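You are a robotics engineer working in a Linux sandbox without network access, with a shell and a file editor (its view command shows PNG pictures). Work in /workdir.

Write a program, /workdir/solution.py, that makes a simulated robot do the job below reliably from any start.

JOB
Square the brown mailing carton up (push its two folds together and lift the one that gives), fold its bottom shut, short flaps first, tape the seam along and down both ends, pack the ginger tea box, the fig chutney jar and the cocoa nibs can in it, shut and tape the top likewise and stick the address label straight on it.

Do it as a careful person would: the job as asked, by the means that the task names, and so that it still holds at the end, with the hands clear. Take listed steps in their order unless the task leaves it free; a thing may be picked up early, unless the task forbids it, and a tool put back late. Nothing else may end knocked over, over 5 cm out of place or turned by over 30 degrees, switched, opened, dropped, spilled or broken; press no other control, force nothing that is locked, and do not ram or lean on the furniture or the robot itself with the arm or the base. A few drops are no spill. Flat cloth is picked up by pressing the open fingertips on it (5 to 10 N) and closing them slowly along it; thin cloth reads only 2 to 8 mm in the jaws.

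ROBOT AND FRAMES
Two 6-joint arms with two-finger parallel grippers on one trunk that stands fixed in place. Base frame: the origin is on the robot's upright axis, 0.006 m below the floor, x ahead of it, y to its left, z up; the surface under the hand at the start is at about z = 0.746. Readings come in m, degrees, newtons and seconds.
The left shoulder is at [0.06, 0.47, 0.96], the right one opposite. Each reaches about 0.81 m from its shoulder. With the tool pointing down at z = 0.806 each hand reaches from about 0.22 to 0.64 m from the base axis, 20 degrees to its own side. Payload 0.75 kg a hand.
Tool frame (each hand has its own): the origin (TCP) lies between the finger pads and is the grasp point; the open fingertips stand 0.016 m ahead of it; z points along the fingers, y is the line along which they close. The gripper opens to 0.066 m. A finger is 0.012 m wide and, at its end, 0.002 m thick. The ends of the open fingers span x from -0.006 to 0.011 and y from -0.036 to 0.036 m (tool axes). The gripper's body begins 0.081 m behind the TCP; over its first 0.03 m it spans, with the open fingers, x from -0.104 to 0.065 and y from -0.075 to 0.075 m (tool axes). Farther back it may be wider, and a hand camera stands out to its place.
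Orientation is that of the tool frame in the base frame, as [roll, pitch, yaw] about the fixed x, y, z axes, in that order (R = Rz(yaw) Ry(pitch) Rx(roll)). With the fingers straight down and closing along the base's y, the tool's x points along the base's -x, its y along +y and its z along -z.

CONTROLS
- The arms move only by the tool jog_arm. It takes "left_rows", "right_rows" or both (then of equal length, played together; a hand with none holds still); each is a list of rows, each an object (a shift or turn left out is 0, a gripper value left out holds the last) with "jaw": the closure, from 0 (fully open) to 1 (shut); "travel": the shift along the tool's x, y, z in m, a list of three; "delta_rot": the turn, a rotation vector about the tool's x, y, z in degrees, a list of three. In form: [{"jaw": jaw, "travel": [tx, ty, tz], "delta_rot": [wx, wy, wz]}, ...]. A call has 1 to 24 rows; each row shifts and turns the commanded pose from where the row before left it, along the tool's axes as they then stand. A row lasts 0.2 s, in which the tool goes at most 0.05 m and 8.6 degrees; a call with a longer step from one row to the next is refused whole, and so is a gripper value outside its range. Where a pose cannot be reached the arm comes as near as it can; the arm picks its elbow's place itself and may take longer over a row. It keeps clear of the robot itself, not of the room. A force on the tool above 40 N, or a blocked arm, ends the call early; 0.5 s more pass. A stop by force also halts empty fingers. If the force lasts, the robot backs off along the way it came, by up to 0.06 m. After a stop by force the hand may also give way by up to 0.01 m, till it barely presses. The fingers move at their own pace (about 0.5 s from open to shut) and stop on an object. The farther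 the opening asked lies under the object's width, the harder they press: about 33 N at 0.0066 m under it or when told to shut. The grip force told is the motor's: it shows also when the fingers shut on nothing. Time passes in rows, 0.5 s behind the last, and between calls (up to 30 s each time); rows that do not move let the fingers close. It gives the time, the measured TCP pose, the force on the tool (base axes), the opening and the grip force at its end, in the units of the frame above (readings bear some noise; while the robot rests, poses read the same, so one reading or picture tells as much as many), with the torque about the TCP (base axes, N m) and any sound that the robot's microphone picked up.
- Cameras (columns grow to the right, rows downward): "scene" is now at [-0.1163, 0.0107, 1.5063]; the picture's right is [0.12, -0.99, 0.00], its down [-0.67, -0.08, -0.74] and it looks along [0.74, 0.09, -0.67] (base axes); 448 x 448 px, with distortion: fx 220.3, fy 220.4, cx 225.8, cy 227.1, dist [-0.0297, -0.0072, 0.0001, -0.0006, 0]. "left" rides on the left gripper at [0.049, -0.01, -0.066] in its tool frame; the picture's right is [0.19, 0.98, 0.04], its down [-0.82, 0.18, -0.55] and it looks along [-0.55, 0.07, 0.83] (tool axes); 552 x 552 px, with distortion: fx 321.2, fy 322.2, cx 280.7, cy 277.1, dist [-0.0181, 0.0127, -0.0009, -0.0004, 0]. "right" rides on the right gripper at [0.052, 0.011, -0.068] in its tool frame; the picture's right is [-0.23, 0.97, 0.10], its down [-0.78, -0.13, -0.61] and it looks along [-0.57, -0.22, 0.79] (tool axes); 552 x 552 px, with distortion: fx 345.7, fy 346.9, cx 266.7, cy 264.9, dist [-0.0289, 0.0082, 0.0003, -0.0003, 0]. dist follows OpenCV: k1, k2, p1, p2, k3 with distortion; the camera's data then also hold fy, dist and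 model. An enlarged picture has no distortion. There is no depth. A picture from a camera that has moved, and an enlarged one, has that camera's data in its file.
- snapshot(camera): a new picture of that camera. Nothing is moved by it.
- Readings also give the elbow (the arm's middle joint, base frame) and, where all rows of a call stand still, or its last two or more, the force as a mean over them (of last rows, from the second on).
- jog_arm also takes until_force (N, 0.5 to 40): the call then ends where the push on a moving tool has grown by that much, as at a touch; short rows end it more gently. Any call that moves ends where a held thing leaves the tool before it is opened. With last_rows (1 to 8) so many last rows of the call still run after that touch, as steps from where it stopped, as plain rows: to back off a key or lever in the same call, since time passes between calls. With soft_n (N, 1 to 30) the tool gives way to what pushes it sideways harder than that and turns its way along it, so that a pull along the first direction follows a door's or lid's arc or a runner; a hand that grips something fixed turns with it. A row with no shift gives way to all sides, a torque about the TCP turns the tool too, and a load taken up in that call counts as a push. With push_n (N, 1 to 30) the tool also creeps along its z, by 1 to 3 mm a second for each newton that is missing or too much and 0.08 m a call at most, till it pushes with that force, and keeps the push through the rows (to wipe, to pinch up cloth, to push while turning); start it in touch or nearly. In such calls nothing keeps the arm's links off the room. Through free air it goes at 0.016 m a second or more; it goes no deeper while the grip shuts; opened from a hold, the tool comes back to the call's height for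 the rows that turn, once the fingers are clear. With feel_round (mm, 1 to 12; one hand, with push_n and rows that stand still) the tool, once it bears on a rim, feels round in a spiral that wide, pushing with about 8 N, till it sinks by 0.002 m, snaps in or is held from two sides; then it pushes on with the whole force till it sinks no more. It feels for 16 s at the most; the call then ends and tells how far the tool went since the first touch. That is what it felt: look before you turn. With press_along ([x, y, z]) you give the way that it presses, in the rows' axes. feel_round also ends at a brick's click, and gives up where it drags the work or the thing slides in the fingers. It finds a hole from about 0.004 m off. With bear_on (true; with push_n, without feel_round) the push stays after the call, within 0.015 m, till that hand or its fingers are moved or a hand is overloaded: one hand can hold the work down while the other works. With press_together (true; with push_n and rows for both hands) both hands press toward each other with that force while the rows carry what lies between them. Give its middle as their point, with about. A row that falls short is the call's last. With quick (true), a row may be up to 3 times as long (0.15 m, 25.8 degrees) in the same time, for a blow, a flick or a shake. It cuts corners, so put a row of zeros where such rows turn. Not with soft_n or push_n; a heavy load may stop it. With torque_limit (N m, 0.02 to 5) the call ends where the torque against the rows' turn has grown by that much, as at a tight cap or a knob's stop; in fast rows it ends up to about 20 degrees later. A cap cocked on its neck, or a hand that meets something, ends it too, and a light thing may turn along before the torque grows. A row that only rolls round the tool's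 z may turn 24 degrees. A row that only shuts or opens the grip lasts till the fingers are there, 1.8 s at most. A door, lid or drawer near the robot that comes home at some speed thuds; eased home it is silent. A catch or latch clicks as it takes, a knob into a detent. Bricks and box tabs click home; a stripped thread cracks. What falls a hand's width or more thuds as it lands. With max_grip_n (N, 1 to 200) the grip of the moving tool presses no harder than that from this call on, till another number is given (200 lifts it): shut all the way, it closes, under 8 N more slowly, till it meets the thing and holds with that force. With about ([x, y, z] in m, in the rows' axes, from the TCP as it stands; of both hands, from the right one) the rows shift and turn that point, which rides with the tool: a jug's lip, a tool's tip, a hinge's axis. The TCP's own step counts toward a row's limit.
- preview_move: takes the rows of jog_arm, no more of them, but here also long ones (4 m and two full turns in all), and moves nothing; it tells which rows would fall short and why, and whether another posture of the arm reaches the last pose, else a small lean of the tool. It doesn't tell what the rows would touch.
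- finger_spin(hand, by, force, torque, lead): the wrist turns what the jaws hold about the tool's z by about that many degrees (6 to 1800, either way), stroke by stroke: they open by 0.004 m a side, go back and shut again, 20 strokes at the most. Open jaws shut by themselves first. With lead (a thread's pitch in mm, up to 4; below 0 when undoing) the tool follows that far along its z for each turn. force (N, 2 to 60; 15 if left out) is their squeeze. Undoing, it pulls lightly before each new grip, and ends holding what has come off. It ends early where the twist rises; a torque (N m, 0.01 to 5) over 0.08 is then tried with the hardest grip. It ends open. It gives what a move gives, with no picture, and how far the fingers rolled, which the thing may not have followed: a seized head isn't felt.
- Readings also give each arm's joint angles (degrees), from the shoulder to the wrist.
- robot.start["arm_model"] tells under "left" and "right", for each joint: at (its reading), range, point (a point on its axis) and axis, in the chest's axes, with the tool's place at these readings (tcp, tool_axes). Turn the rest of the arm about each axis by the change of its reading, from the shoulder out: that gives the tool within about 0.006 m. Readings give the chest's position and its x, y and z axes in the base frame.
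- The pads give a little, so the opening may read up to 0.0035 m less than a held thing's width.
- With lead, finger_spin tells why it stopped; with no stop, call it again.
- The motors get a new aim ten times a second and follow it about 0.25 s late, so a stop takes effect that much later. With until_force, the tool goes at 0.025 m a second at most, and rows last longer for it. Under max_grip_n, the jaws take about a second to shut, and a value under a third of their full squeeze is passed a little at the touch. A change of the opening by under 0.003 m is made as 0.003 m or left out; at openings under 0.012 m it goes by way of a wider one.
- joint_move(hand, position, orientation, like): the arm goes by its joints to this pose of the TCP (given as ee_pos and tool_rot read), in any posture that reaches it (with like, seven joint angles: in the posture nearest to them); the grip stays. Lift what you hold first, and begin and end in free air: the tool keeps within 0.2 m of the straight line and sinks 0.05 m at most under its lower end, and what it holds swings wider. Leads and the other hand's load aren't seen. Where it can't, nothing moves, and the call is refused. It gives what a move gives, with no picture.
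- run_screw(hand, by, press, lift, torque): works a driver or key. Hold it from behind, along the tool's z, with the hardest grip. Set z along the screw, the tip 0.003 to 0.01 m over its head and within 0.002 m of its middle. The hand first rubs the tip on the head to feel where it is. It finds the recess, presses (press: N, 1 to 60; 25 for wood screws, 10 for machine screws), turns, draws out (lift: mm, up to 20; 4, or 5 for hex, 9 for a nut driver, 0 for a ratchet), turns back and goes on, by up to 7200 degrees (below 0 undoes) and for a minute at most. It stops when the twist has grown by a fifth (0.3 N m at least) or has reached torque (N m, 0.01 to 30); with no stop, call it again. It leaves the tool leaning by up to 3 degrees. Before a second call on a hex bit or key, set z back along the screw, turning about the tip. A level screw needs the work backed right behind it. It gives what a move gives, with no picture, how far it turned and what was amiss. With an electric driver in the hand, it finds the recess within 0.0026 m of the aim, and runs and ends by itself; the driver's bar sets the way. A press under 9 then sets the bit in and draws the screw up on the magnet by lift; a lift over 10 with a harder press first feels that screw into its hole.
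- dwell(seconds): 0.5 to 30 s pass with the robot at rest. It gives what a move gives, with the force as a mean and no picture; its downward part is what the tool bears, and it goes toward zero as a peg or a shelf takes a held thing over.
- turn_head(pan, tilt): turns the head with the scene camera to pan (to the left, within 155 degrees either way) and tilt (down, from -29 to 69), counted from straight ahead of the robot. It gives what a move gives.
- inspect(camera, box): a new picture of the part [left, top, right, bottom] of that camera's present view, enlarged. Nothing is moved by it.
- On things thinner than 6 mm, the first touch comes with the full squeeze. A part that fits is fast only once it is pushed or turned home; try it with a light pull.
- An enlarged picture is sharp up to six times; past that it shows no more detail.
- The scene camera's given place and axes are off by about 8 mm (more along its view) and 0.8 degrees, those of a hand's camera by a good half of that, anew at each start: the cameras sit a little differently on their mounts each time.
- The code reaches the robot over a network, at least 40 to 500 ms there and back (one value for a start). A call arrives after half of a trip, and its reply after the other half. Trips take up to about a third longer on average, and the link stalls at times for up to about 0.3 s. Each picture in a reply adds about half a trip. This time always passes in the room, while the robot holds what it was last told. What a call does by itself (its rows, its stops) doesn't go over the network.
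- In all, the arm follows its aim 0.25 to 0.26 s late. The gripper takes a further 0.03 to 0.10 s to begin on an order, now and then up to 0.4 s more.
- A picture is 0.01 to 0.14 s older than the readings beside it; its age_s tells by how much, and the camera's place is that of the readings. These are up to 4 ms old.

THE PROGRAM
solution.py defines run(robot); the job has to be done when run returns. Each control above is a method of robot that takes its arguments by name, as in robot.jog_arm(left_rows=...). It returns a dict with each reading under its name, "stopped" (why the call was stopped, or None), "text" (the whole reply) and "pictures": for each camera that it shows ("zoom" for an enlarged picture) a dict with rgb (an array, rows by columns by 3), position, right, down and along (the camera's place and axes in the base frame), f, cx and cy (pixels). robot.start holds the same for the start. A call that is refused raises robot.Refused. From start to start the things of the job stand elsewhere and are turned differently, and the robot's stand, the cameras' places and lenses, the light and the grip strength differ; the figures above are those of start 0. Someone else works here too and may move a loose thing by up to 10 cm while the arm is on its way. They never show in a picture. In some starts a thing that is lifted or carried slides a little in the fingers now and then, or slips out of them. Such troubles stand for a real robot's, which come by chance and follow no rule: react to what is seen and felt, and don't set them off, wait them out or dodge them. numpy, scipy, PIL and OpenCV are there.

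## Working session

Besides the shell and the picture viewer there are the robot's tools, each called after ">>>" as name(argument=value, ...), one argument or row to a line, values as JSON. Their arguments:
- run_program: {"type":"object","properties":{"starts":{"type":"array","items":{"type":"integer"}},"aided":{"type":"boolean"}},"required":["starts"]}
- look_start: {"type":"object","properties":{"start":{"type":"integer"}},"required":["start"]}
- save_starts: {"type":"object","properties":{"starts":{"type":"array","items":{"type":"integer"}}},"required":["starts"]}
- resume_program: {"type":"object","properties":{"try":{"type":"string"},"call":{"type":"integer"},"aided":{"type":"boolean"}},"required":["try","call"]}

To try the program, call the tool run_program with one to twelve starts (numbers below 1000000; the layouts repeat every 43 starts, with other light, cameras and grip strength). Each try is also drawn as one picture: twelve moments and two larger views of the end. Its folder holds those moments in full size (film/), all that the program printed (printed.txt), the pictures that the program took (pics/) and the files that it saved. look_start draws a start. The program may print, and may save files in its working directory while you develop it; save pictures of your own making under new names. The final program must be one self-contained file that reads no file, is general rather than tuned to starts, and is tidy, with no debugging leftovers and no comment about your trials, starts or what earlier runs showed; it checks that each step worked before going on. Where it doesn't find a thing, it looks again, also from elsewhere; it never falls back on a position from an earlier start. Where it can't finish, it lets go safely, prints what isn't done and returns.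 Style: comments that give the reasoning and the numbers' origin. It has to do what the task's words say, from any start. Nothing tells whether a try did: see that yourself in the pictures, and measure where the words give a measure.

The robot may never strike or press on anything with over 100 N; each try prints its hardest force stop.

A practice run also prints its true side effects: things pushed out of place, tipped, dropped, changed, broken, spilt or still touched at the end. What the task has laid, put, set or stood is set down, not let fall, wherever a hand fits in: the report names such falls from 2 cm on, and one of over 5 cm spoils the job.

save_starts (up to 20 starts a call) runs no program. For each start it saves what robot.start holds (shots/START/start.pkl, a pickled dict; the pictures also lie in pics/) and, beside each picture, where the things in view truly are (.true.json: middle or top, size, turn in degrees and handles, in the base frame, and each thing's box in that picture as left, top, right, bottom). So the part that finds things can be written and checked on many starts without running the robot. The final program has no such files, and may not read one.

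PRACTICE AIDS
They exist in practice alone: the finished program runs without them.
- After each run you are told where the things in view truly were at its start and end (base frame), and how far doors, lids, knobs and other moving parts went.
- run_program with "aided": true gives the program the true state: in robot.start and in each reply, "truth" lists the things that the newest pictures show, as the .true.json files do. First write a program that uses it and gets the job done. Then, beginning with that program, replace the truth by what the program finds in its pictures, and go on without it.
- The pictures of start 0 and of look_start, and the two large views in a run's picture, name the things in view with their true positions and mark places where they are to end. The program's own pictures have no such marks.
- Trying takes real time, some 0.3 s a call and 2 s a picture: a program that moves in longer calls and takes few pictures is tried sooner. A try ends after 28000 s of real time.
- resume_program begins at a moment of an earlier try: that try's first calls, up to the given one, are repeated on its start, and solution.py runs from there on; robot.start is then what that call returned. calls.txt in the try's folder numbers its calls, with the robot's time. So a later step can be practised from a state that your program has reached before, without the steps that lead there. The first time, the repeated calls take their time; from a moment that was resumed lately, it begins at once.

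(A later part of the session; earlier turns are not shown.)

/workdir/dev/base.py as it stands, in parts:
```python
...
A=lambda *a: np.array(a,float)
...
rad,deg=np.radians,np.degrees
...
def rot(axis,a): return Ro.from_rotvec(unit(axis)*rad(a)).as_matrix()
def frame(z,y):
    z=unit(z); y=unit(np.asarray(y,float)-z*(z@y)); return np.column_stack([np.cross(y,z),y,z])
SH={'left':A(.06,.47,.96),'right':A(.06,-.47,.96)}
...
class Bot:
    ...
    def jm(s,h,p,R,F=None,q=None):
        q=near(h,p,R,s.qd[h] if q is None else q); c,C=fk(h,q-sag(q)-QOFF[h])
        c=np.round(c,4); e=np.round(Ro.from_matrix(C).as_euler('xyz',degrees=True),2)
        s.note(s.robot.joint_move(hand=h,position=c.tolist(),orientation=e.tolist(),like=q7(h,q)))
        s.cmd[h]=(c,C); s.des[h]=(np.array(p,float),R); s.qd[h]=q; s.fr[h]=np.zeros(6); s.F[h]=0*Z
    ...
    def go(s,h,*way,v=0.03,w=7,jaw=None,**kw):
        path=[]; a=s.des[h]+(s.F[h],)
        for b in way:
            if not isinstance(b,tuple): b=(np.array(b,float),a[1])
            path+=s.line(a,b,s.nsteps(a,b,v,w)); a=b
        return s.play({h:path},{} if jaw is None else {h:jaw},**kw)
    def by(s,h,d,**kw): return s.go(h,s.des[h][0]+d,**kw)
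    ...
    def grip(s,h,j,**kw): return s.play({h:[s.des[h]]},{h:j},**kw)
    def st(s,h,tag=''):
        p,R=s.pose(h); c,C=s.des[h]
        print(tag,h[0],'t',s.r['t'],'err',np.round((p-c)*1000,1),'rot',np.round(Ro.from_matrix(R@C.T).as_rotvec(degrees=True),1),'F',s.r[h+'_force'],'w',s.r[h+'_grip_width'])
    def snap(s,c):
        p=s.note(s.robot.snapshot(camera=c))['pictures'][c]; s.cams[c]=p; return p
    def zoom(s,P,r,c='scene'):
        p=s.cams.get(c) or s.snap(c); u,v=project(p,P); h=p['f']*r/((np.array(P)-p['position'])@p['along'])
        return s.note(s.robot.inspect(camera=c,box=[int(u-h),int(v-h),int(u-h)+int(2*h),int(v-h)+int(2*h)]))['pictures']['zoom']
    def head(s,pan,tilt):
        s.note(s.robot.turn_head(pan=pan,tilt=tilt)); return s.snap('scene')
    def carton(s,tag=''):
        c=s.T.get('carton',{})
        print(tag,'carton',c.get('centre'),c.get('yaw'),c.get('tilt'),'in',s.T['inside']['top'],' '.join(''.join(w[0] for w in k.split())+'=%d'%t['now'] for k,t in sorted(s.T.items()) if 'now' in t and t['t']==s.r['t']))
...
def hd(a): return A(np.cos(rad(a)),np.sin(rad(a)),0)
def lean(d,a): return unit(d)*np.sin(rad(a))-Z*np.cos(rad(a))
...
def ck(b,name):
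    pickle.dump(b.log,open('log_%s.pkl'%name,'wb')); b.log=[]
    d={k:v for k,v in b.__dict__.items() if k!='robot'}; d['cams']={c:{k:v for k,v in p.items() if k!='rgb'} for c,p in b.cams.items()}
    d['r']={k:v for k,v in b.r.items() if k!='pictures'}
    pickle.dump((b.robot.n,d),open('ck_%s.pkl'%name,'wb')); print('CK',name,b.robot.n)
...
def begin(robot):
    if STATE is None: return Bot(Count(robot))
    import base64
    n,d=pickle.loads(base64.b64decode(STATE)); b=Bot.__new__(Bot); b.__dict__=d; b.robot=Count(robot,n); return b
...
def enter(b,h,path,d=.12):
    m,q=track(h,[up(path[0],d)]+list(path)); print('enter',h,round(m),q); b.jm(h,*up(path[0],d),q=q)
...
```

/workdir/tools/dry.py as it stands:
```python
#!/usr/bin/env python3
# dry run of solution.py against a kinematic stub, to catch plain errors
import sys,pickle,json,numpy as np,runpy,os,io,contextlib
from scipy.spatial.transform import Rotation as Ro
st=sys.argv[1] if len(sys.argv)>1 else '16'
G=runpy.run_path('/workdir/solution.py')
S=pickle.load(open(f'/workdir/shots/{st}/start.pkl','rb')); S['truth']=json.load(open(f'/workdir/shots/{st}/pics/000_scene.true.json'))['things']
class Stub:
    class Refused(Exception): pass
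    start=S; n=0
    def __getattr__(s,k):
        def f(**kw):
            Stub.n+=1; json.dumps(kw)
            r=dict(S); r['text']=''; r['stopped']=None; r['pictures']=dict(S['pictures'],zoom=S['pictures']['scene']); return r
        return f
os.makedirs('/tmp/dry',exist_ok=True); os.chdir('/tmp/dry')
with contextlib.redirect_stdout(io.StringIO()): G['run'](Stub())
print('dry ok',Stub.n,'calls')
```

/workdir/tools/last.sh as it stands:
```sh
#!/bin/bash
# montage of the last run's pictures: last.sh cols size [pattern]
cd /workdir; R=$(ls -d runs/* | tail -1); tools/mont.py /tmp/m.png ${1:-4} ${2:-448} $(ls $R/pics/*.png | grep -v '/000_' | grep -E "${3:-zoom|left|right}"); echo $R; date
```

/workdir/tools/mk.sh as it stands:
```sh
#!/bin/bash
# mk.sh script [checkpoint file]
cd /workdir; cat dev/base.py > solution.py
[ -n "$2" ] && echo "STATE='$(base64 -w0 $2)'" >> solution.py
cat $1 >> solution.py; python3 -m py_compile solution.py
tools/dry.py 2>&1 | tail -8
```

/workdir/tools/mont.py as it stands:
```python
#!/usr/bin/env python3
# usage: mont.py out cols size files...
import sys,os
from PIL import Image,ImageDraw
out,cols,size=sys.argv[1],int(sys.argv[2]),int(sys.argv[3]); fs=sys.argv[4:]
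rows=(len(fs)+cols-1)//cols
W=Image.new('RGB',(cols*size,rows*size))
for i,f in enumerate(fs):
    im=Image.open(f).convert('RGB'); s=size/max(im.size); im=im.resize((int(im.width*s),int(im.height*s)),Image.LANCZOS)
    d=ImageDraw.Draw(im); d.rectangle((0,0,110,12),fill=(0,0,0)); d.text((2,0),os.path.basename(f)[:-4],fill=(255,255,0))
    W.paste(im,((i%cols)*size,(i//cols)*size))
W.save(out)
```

View /tmp/m.png

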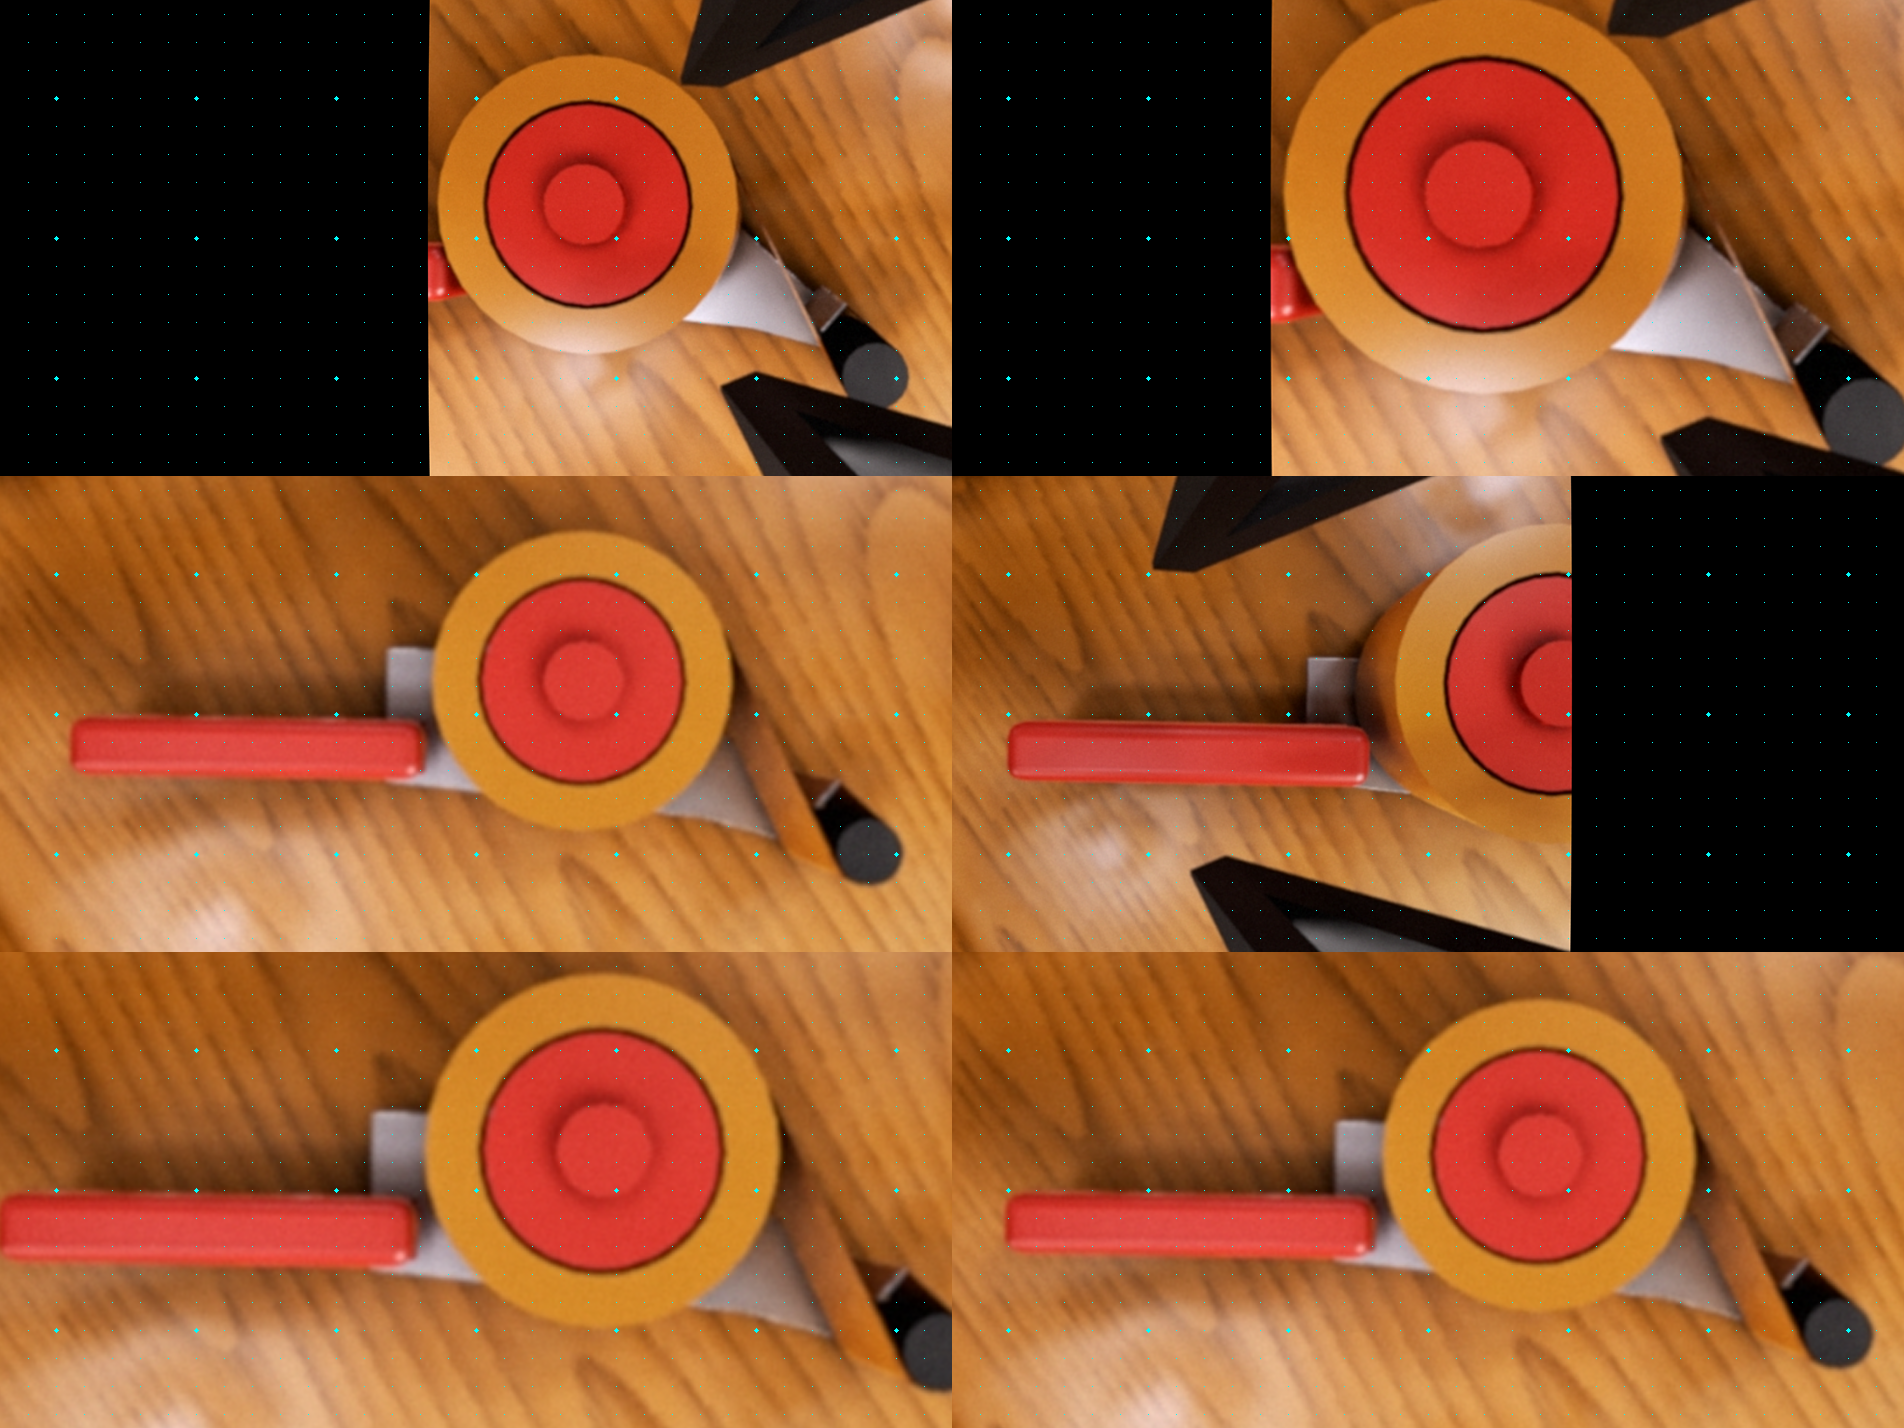

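```bash
cd /workdir; cat >> dev/base.py <<'E'
ROLLER=A(.1415,-.0505,0)
def gun_grasp(tau,x=-.055,z=-.006):
    c,s=np.cos(rad(tau)),np.sin(rad(tau)); tz=A(s,0,-c); tx=A(-c,0,-s)
    return A(x,-.017,z),np.column_stack([tx,np.cross(tz,tx),tz])
def gun_lying(G,yaw,g):
    R=rot(Z,yaw); return (G+R@g[0],R@g[1],0*Z)
def gun_at(P,T,psi,g,F=0*Z):
    gx=-T*np.cos(rad(psi))-Z*np.sin(rad(psi)); a=np.cross(Z,T); R=np.column_stack([gx,np.cross(a,gx),a])
    return (P+R@(g[0]-ROLLER),R@g[1],F)
def camera_pose(b,h,tgt,d,dist,dn):
    c=b.robot.start['pictures'][h] if not hasattr(b,'mount') else None
    if c is not None:
        b.mount={}
        for k in SH:
            c=b.robot.start['pictures'][k]; S=b.robot.start; p0=np.array(S[k+'_ee_pos']); R0=Ro.from_euler('xyz',S[k+'_tool_rot'],degrees=True).as_matrix()
            b.mount[k]=(R0.T@(np.array(c['position'])-p0),R0.T@np.column_stack([c['right'],c['down'],c['along']]))
    cp,cR=b.mount[h]; R=Ro.from_matrix(frame(d,dn)@cR.T).as_matrix(); return tgt-d*dist-R@cp,R
E
cat > dev/e13.py <<'E'
def run(robot):
    b=begin(robot); zt=b.zt=.737; c=b.T['carton']
    u=hd(c['yaw']); v=np.cross(Z,u); C=A(*c['centre'][:2],zt)
    b.head(-15,52)
    def look(tag):
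        b.zoom(C+u*.15+Z*.1,.25); b.snap('left'); b.carton(tag); b.st('right'); t=b.T.get('red tape gun'); print('   ',t and (t['centre'],t['handles'],t['yaw'],t['tilt'],t['t']),[k for k in b.T if 'tape' in k])
    b.jm('left',*camera_pose(b,'left',C+u*.11-v*.07+Z*.03,lean(hd(-45),72),.24,-Z))
    g=b.g=gun_grasp(45); P=gun_lying(A(.431,-.574,.766),-35,g)
    enter(b,'right',[P],.08); b.go('right',P,v=.01); b.grip('right',1); b.st('right')
    b.by('right',Z*.15,v=.015); look('lifted')
    S=C+u*.07-v*.07+Z*(.0122+.012)
    way=[gun_at(S,u,55,g),gun_at(S+u*.1,u,55,g)]
    enter(b,'right',way,.05); look('over')
    ck(b,'over')
E
tools/mk.sh dev/e13.py
```

```text
    b.jm('left',*camera_pose(b,'left',C+u*.11-v*.07+Z*.03,lean(hd(-45),72),.24,-Z))
    ~~~~^^^^^^^^^^^^^^^^^^^^^^^^^^^^^^^^^^^^^^^^^^^^^^^^^^^^^^^^^^^^^^^^^^^^^^^^^^^
  File "/workdir/solution.py", line 83, in jm
    q=near(h,p,R,s.qd[h] if q is None else q); c,C=fk(h,q-sag(q)-QOFF[h])
  File "/workdir/solution.py", line 61, in near
    if not S: raise RuntimeError('no ik %s %s %s'%(h,p,R[:,2]))
              ^^^^^^^^^^^^^^^^^^^^^^^^^^^^^^^^^^^^^^^^^^^^^^^^^
RuntimeError: no ik left [ 0.2415 -0.1253  0.813 ] [ 0.6774 -0.664   0.3165]
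```

>>> run_program(
  starts=[16],
  aided=true,
)

```text
start 16: the program crashed; ended at 2 s after 2 calls; force stops 0; side effects: none; picture: runs/024_start16/film.png
truly, at the start (base frame, m): brown mailing carton middle [0.44, -0.133, 0.739], turned -101.0 degrees; ginger tea box middle [0.271, 0.129, 0.766], turned -34.0 degrees; brown mailing carton inside top [0.396, -0.124, 0.815], turned -101.0 degrees; fig chutney jar middle [0.41, 0.119, 0.77], turned -80.0 degrees; cocoa nibs can middle [0.339, 0.207, 0.77], turned -114.0 degrees; address label middle [0.537, 0.135, 0.812], turned -70.0 degrees; brown mailing carton front bottom flap middle [0.352, -0.116, 0.739], turned to 0.0 degrees (shut 90.0, open 0.0); brown mailing carton back bottom flap middle [0.324, -0.263, 0.748], turned to 0.0 degrees (shut 90.0, open 0.0); brown mailing carton back wall middle [0.412, -0.28, 0.748], turned to 178.0 degrees (shut 90.0, open 0.0); brown mailing carton left bottom flap middle [0.363, -0.082, 0.745], turned to 0.0 degrees (shut 90.0, open 0.0); brown mailing carton left wall middle [0.446, -0.098, 0.745], turned to 2.0 degrees (shut 90.0, open 0.0); brown mailing carton front top flap middle [0.527, -0.149, 0.739], turned to 0.0 degrees (shut 90.0, open 0.0); brown mailing carton back top flap middle [0.499, -0.296, 0.748], turned to 0.0 degrees (shut 90.0, open 0.0); brown mailing carton left top flap middle [0.53, -0.114, 0.745], turned to 0.0 degrees (shut 90.0, open 0.0); label feeder middle [0.561, 0.144, 0.774], turned -70.0 degrees; carton leaflet middle [0.695, -0.222, 0.87], turned -92.0 degrees
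truly, at the end (base frame, m): brown mailing carton middle [0.44, -0.133, 0.739], turned -101.0 degrees; ginger tea box middle [0.271, 0.129, 0.766], turned -34.0 degrees; brown mailing carton inside top [0.396, -0.124, 0.815], turned -101.0 degrees; fig chutney jar middle [0.41, 0.119, 0.77], turned -80.0 degrees; cocoa nibs can middle [0.339, 0.207, 0.77], turned -114.0 degrees; address label middle [0.537, 0.135, 0.812], turned -70.0 degrees; brown mailing carton front bottom flap middle [0.352, -0.116, 0.739], turned to 0.0 degrees (shut 90.0, open 0.0); brown mailing carton back bottom flap middle [0.324, -0.263, 0.748], turned to 0.0 degrees (shut 90.0, open 0.0); brown mailing carton left bottom flap middle [0.363, -0.082, 0.745], turned to 0.0 degrees (shut 90.0, open 0.0); brown mailing carton back wall middle [0.412, -0.28, 0.748], turned to 178.0 degrees (shut 90.0, open 0.0); brown mailing carton left wall middle [0.446, -0.098, 0.745], turned to 2.0 degrees (shut 90.0, open 0.0); brown mailing carton front top flap middle [0.527, -0.149, 0.739], turned to 0.0 degrees (shut 90.0, open 0.0); brown mailing carton back top flap middle [0.499, -0.296, 0.748], turned to 0.0 degrees (shut 90.0, open 0.0); brown mailing carton left top flap middle [0.53, -0.114, 0.745], turned to 0.0 degrees (shut 90.0, open 0.0); label feeder middle [0.561, 0.144, 0.774], turned -70.0 degrees; carton leaflet middle [0.695, -0.222, 0.87], turned -92.0 degrees
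truly, parts that move: brown mailing carton front bottom flap turns from 90 (shut) to 0 (open) degrees: 0 at the start, 0 to 0 on the way, 0 at the end; brown mailing carton back bottom flap turns from 90 (shut) to 0 (open) degrees: 0 at the start, 0 to 0 on the way, 0 at the end; brown mailing carton back wall turns from 90 (shut) to 0 (open) degrees: 178 at the start, 178 to 178 on the way, 178 at the end; brown mailing carton left bottom flap turns from 90 (shut) to 0 (open) degrees: 0 at the start, 0 to 0 on the way, 0 at the end; brown mailing carton left wall turns from 90 (shut) to 0 (open) degrees: 2 at the start, 2 to 2 on the way, 2 at the end; brown mailing carton front top flap turns from 90 (shut) to 0 (open) degrees: 0 at the start, 0 to 0 on the way, 0 at the end; brown mailing carton back top flap turns from 90 (shut) to 0 (open) degrees: 0 at the start, 0 to 0 on the way, 0 at the end; brown mailing carton left top flap turns from 90 (shut) to 0 (open) degrees: 0 at the start, 0 to 0 on the way, 0 at the end
Traceback (most recent call last):
  File "solution.py", line 222, in run
    b.jm('left',*camera_pose(b,'left',C+u*.11-v*.07+Z*.03,lean(hd(-45),72),.24,-Z))
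    ~~~~^^^^^^^^^^^^^^^^^^^^^^^^^^^^^^^^^^^^^^^^^^^^^^^^^^^^^^^^^^^^^^^^^^^^^^^^^^^
  File "solution.py", line 83, in jm
    q=near(h,p,R,s.qd[h] if q is None else q); c,C=fk(h,q-sag(q)-QOFF[h])
  File "solution.py", line 61, in near
    if not S: raise RuntimeError('no ik %s %s %s'%(h,p,R[:,2]))
              ^^^^^^^^^^^^^^^^^^^^^^^^^^^^^^^^^^^^^^^^^^^^^^^^^
RuntimeError: no ik left [ 0.2415 -0.1253  0.813 ] [ 0.6774 -0.664   0.3165]
```

```bash
cd /workdir; tools/last.sh 4 490
```

```text
runs/024_start16
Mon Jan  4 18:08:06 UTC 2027Traceback (most recent call last):
    fh = fp.fileno()
         ^^^^^^^^^
AttributeError: '_idat' object has no attribute 'fileno'

During handling of the above exception, another exception occurred:

Traceback (most recent call last):
  File "/workdir/tools/mont.py", line 12, in <module>
    W.save(out)
    ~~~~~~^^^^^
ValueError: cannot write empty image
```

View /tmp/m.png

```bash
cd /workdir && ls && cat dev/base.py && cat dev/e13.py && cat tools/mk.sh
```

```text
__pycache__
dev
pics
runs
shots
solution.py
start0
tools
import numpy as np, pickle, cv2
from scipy.spatial.transform import Rotation as Ro
np.set_printoptions(precision=4,suppress=True,linewidth=170)
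A=lambda *a: np.array(a,float)
X,Y,Z=np.eye(3)
rad,deg=np.radians,np.degrees
def unit(v): v=np.asarray(v,float); return v/np.linalg.norm(v)
def rot(axis,a): return Ro.from_rotvec(unit(axis)*rad(a)).as_matrix()
def frame(z,y):
    z=unit(z); y=unit(np.asarray(y,float)-z*(z@y)); return np.column_stack([np.cross(y,z),y,z])
SH={'left':A(.06,.47,.96),'right':A(.06,-.47,.96)}
UP,OFF,FORE,HAND=0.3058,11.24,0.3,0.1998
LO=A(-175,-104,2,-175,-105,-175); HI=A(175,70,178,175,126,175)
def q6(h,ja):
    q=np.array(ja,float)[[0,1,3,4,5,6]]
    return q*(A(-1,1,1,-1,1,-1) if h=='left' else 1)
def q7(h,q):
    q=np.array(q)*(A(-1,1,1,-1,1,-1) if h=='left' else 1)
    return [float(v) for v in np.insert(q,2,0)]
def fk(h,q):
    R=rot(Z,q[0]); e=SH[h]+R@rot(Y,q[1]+OFF)@Z*UP
    R=R@rot(Y,q[1]+q[2]); w=e+R@Z*FORE
    R=R@rot(Z,q[3])@rot(Y,q[4])@rot(Z,q[5])
    return w+R@Z*HAND,R
def ik(h,p,R):
    d=p-R[:,2]*HAND-SH[h]; L=np.linalg.norm(d)
    if L>UP+FORE-0.002: return []
    q1=deg(np.arctan2(d[1],d[0])); a=deg(np.arctan2(np.hypot(d[0],d[1]),d[2]))
    b=deg(np.arccos((UP**2+L*L-FORE**2)/(2*UP*L))); c=deg(np.arccos((FORE**2+L*L-UP**2)/(2*FORE*L)))
    q2=a-b-OFF; q3=a+c-q2
    W=(rot(Z,q1)@rot(Y,q2+q3)).T@R
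    out=[]
    for s in (1,-1):
        q=A(q1,q2,q3,deg(np.arctan2(s*W[1,2],s*W[0,2])),s*deg(np.arccos(np.clip(W[2,2],-1,1))),deg(np.arctan2(s*W[2,1],-s*W[2,0])))
        if np.all(q>=LO) and np.all(q<=HI): out.append(q)
    return out
def project(p,P):
    d=np.asarray(P,float)-p['position']; z=d@p['along']
    x=(d@p['right'])/z; y=(d@p['down'])/z
    if 'dist' in p:
        k1,k2,p1,p2,k3=p['dist']; r2=x*x+y*y; g=1+k1*r2+k2*r2*r2
        x,y=x*g+2*p1*x*y+p2*(r2+2*x*x),y*g+p1*(r2+2*y*y)+2*p2*x*y
    return np.stack([p['cx']+p['f']*x,p['cy']+p.get('fy',p['f'])*y],-1)
def chain(q):
    R1=rot(Z,q[0]); e=R1@rot(Y,q[1]+OFF)@Z*UP; R3=R1@rot(Y,q[1]+q[2]); w=e+R3@Z*FORE
    R4=R3@rot(Z,q[3]); R=R4@rot(Y,q[4])@rot(Z,q[5])
    return [Z,R1@Y,R1@Y,R3@Z,R4@Y,R@Z],[0*Z,0*Z,e,w,w,w],e,w,R
FRIC=A(.22,.95,.42,.2,.25,.2)
def sag(q):
    ax,pt,e,w,R=chain(q)
    return A(*[a@np.cross(e*1.6*(j<=1)+(w-e)*1.2*(j<=2)+R@Z*.05,-Z) for j,a in enumerate(ax)])*A(0,1.8,1.7,5,6,0)
KP=A(150,265,227,78,37,10)
def jac(q):
    ax,pt,e,w,R=chain(q); p=w+R@Z*(HAND+.016)
    return np.array([np.cross(a,p-o) for a,o in zip(ax,pt)])
def bend(q,F): return deg(jac(q)@F/KP)
TIP=A(0.0025,0,0.016)
def at(p,R,off=TIP,F=0*Z): return (np.array(p,float)-R@off,R,F)
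def near(h,p,R,q):
    S=ik(h,p,R)
    if not S: raise RuntimeError('no ik %s %s %s'%(h,p,R[:,2]))
    return min(S,key=lambda s:np.abs(s-q).max())
QOFF={'left':A(-1,.5,-.8,2.6,-.6,.2),'right':A(.4,.2,-.2,-2,-.5,-2.1)}
class Bot:
    def __init__(s,robot):
        s.robot=robot; s.r=robot.start; s.cams=dict(robot.start['pictures']); s.T={}
        if 'left_ee_pos' not in s.r: s.r=robot.dwell(seconds=.5)
        s.cmd={};s.des={};s.qd={};s.fr={};s.log=[];s.F={h:np.zeros(3) for h in SH}
        for h in SH: s.sync(h)
        s.note(s.r)
    def sync(s,h):
        s.des[h]=s.pose(h); s.cmd[h]=fk(h,s.q(h)-QOFF[h]-sag(s.q(h))); s.qd[h]=s.q(h); s.fr[h]=np.zeros(6); s.F[h]=0*Z
    def note(s,r):
        if 'left_ee_pos' in r: s.r=r; s.log.append((dict(s.cmd),{k:v for k,v in r.items() if k.startswith(('left','right'))}))
        for t in r.get('truth',[]) or []: s.T[t['name'].replace('brown mailing ','').replace('carton ','')]=dict(t,t=s.r['t'])
        for l in r['text'].split('\n'):
            if 'reach' in l or not l.startswith(('left','right','chest','head','t:','taken','stops so')) and 'times; it has' not in l: print('   TXT',l[:200])
        return r
    def pose(s,h): return fk(h,s.q(h))
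    def read(s,h): return np.array(s.r[h+'_ee_pos']),Ro.from_euler('xyz',s.r[h+'_tool_rot'],degrees=True).as_matrix()
    def q(s,h): return q6(h,s.r[h+'_joint angles'])+QOFF[h]
    def jm(s,h,p,R,F=None,q=None):
        q=near(h,p,R,s.qd[h] if q is None else q); c,C=fk(h,q-sag(q)-QOFF[h])
        c=np.round(c,4); e=np.round(Ro.from_matrix(C).as_euler('xyz',degrees=True),2)
        s.note(s.robot.joint_move(hand=h,position=c.tolist(),orientation=e.tolist(),like=q7(h,q)))
        s.cmd[h]=(c,C); s.des[h]=(np.array(p,float),R); s.qd[h]=q; s.fr[h]=np.zeros(6); s.F[h]=0*Z
    def play(s,paths,jaw={},**kw):
        n=max(len(v) for v in paths.values()); C={h:[] for h in paths}; last=dict(s.cmd)
        for i in range(n):
            nxt={}
            for h,path in paths.items():
                e=path[min(i,len(path)-1)]; s.des[h]=e[:2]; s.F[h]=e[2] if len(e)>2 else 0*Z
                q=near(h,*s.des[h],s.qd[h]); s.fr[h]=np.clip(s.fr[h]+5*(q-s.qd[h]),-FRIC,FRIC); s.qd[h]=q
                nxt[h]=fk(h,q-sag(q)+s.fr[h]-QOFF[h]+bend(q,s.F[h]))
            m=max(s.nsteps(last[h],nxt[h],.049,8.4) for h in paths)
            for h in paths: C[h]+=s.line(last[h],nxt[h],m); last[h]=nxt[h]
        for i in range(0,len(C[h]),24):
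            args={}
            for h,path in C.items():
                rows=[]
                for p,R,_ in path[i:i+24]:
                    p0,R0=s.cmd[h]
                    row={'travel':(R0.T@(p-p0)).tolist(),'delta_rot':Ro.from_matrix(R0.T@R).as_rotvec(degrees=True).tolist()}
                    if h in jaw: row['jaw']=jaw[h]
                    rows.append(row); s.cmd[h]=(p,R)
                args[h+'_rows']=rows
            r=s.note(s.robot.jog_arm(**args,**kw))
            if r['stopped']:
                for h in paths: s.sync(h)
                break
        return r
    def line(s,a,b,n):
        w=Ro.from_matrix(a[1].T@b[1]).as_rotvec()
        Fa,Fb=[x[2] if len(x)>2 else 0*Z for x in (a,b)]
        return [(a[0]+(b[0]-a[0])*k/n,a[1]@Ro.from_rotvec(w*k/n).as_matrix(),Fa+(Fb-Fa)*k/n) for k in range(1,n+1)]
    def nsteps(s,a,b,v,w=8):
        Fa,Fb=[x[2] if len(x)>2 else 0*Z for x in (a,b)]
        return max(1,int(np.ceil(max(np.linalg.norm(Fb-Fa)/3,np.linalg.norm(b[0]-a[0])/v,deg(Ro.from_matrix(a[1].T@b[1]).magnitude())/w))))
    def go(s,h,*way,v=0.03,w=7,jaw=None,**kw):
        path=[]; a=s.des[h]+(s.F[h],)
        for b in way:
            if not isinstance(b,tuple): b=(np.array(b,float),a[1])
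            path+=s.line(a,b,s.nsteps(a,b,v,w)); a=b
        return s.play({h:path},{} if jaw is None else {h:jaw},**kw)
    def by(s,h,d,**kw): return s.go(h,s.des[h][0]+d,**kw)
    def both(s,*way,v=0.03,w=7,**kw):
        P={h:[] for h in SH}; a={h:s.des[h]+(s.F[h],) for h in SH}
        for pair in way:
            b={h:(x if isinstance(x,tuple) else (a[h][0]+x,a[h][1])) for h,x in zip(SH,pair)}
            n=max(s.nsteps(a[h],b[h],v,w) for h in SH)
            for h in SH: P[h]+=s.line(a[h],b[h],n)
            a=b
        return s.play(P,**kw)
    def grip(s,h,j,**kw): return s.play({h:[s.des[h]]},{h:j},**kw)
    def st(s,h,tag=''):
        p,R=s.pose(h); c,C=s.des[h]
        print(tag,h[0],'t',s.r['t'],'err',np.round((p-c)*1000,1),'rot',np.round(Ro.from_matrix(R@C.T).as_rotvec(degrees=True),1),'F',s.r[h+'_force'],'w',s.r[h+'_grip_width'])
    def snap(s,c):
        p=s.note(s.robot.snapshot(camera=c))['pictures'][c]; s.cams[c]=p; return p
    def zoom(s,P,r,c='scene'):
        p=s.cams.get(c) or s.snap(c); u,v=project(p,P); h=p['f']*r/((np.array(P)-p['position'])@p['along'])
        return s.note(s.robot.inspect(camera=c,box=[int(u-h),int(v-h),int(u-h)+int(2*h),int(v-h)+int(2*h)]))['pictures']['zoom']
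    def head(s,pan,tilt):
        s.note(s.robot.turn_head(pan=pan,tilt=tilt)); return s.snap('scene')
    def carton(s,tag=''):
        c=s.T.get('carton',{})
        print(tag,'carton',c.get('centre'),c.get('yaw'),c.get('tilt'),'in',s.T['inside']['top'],' '.join(''.join(w[0] for w in k.split())+'=%d'%t['now'] for k,t in sorted(s.T.items()) if 'now' in t and t['t']==s.r['t']))
DOWN=frame(-Z,Y)
def hd(a): return A(np.cos(rad(a)),np.sin(rad(a)),0)
def lean(d,a): return unit(d)*np.sin(rad(a))-Z*np.cos(rad(a))
class Count:
    def __init__(s,robot,n=0): s._r=robot; s.n=n; s.start=robot.start; s.Refused=robot.Refused
    def __getattr__(s,k):
        def f(**kw):
            s.n+=1
            return getattr(s._r,k)(**kw)
        return f
def ck(b,name):
    pickle.dump(b.log,open('log_%s.pkl'%name,'wb')); b.log=[]
    d={k:v for k,v in b.__dict__.items() if k!='robot'}; d['cams']={c:{k:v for k,v in p.items() if k!='rgb'} for c,p in b.cams.items()}
    d['r']={k:v for k,v in b.r.items() if k!='pictures'}
    pickle.dump((b.robot.n,d),open('ck_%s.pkl'%name,'wb')); print('CK',name,b.robot.n)
STATE=None
def begin(robot):
    if STATE is None: return Bot(Count(robot))
    import base64
    n,d=pickle.loads(base64.b64decode(STATE)); b=Bot.__new__(Bot); b.__dict__=d; b.robot=Count(robot,n); return b
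LOW=A(.009,0,.016)
UPC=A(-.003,0,.016)
I=np.interp
def track(h,path):
    """best start posture from which the whole path can be followed; returns (margin, q0)"""
    best=(-1e3,None)
    for q0 in ik(h,*path[0][:2]):
        q=q0; m=1e3
        for e in path:
            S=ik(h,*e[:2])
            if not S: m=-500; break
            n=min(S,key=lambda s:np.abs(s-q).max())
            m=min(m,(n-LO).min(),(HI-n).min(),abs(n[4])-5,60-np.abs(n-q).max()); q=n
        if m>best[0]: best=(m,q0)
    return best
def up(e,d): return (e[0]+Z*d,e[1],0*Z)
def enter(b,h,path,d=.12):
    m,q=track(h,[up(path[0],d)]+list(path)); print('enter',h,round(m),q); b.jm(h,*up(path[0],d),q=q)
def boxpose(b):
    l,r=A(*b.T['left wall']['centre']),A(*b.T['right wall']['centre'])
    i=b.T['inside']; u=hd(i['yaw']); return A(*i['top'][:2],b.zt),u,np.cross(Z,u)
CORN=[A(x,y,.016) for x in(-.003,.009) for y in(-.002,.002)]
def touch(p,n,R,F=0*Z):
    """shut tip centred at p, just touching the plane through p with outward normal n"""
    d=min((R@(c-TIP))@n for c in CORN); return at(p-n*d,R,TIP,F)
def true_cam(b,h,p):
    """picture's camera moved from the read tool pose to the true one"""
    p0,R0=b.read(h); p1,R1=b.pose(h); D=R1@R0.T; p=dict(p)
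    p['position']=p1+D@(np.array(p['position'])-p0)
    for k in('right','down','along'): p[k]=D@p[k]
    return p
ROLLER=A(.1415,-.0505,0)
def gun_grasp(tau,x=-.055,z=-.006):
    c,s=np.cos(rad(tau)),np.sin(rad(tau)); tz=A(s,0,-c); tx=A(-c,0,-s)
    return A(x,-.017,z),np.column_stack([tx,np.cross(tz,tx),tz])
def gun_lying(G,yaw,g):
    R=rot(Z,yaw); return (G+R@g[0],R@g[1],0*Z)
def gun_at(P,T,psi,g,F=0*Z):
    gx=-T*np.cos(rad(psi))-Z*np.sin(rad(psi)); a=np.cross(Z,T); R=np.column_stack([gx,np.cross(a,gx),a])
    return (P+R@(g[0]-ROLLER),R@g[1],F)
def camera_pose(b,h,tgt,d,dist,dn):
    c=b.robot.start['pictures'][h] if not hasattr(b,'mount') else None
    if c is not None:
        b.mount={}
        for k in SH:
            c=b.robot.start['pictures'][k]; S=b.robot.start; p0=np.array(S[k+'_ee_pos']); R0=Ro.from_euler('xyz',S[k+'_tool_rot'],degrees=True).as_matrix()
            b.mount[k]=(R0.T@(np.array(c['position'])-p0),R0.T@np.column_stack([c['right'],c['down'],c['along']]))
    cp,cR=b.mount[h]; R=Ro.from_matrix(frame(d,dn)@cR.T).as_matrix(); return tgt-d*dist-R@cp,R
def run(robot):
    b=begin(robot); zt=b.zt=.737; c=b.T['carton']
    u=hd(c['yaw']); v=np.cross(Z,u); C=A(*c['centre'][:2],zt)
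    b.head(-15,52)
    def look(tag):
        b.zoom(C+u*.15+Z*.1,.25); b.snap('left'); b.carton(tag); b.st('right'); t=b.T.get('red tape gun'); print('   ',t and (t['centre'],t['handles'],t['yaw'],t['tilt'],t['t']),[k for k in b.T if 'tape' in k])
    b.jm('left',*camera_pose(b,'left',C+u*.11-v*.07+Z*.03,lean(hd(-45),72),.24,-Z))
    g=b.g=gun_grasp(45); P=gun_lying(A(.431,-.574,.766),-35,g)
    enter(b,'right',[P],.08); b.go('right',P,v=.01); b.grip('right',1); b.st('right')
    b.by('right',Z*.15,v=.015); look('lifted')
    S=C+u*.07-v*.07+Z*(.0122+.012)
    way=[gun_at(S,u,55,g),gun_at(S+u*.1,u,55,g)]
    enter(b,'right',way,.05); look('over')
    ck(b,'over')
#!/bin/bash
# mk.sh script [checkpoint file]
cd /workdir; cat dev/base.py > solution.py
[ -n "$2" ] && echo "STATE='$(base64 -w0 $2)'" >> solution.py
cat $1 >> solution.py; python3 -m py_compile solution.py
tools/dry.py 2>&1 | tail -8
```

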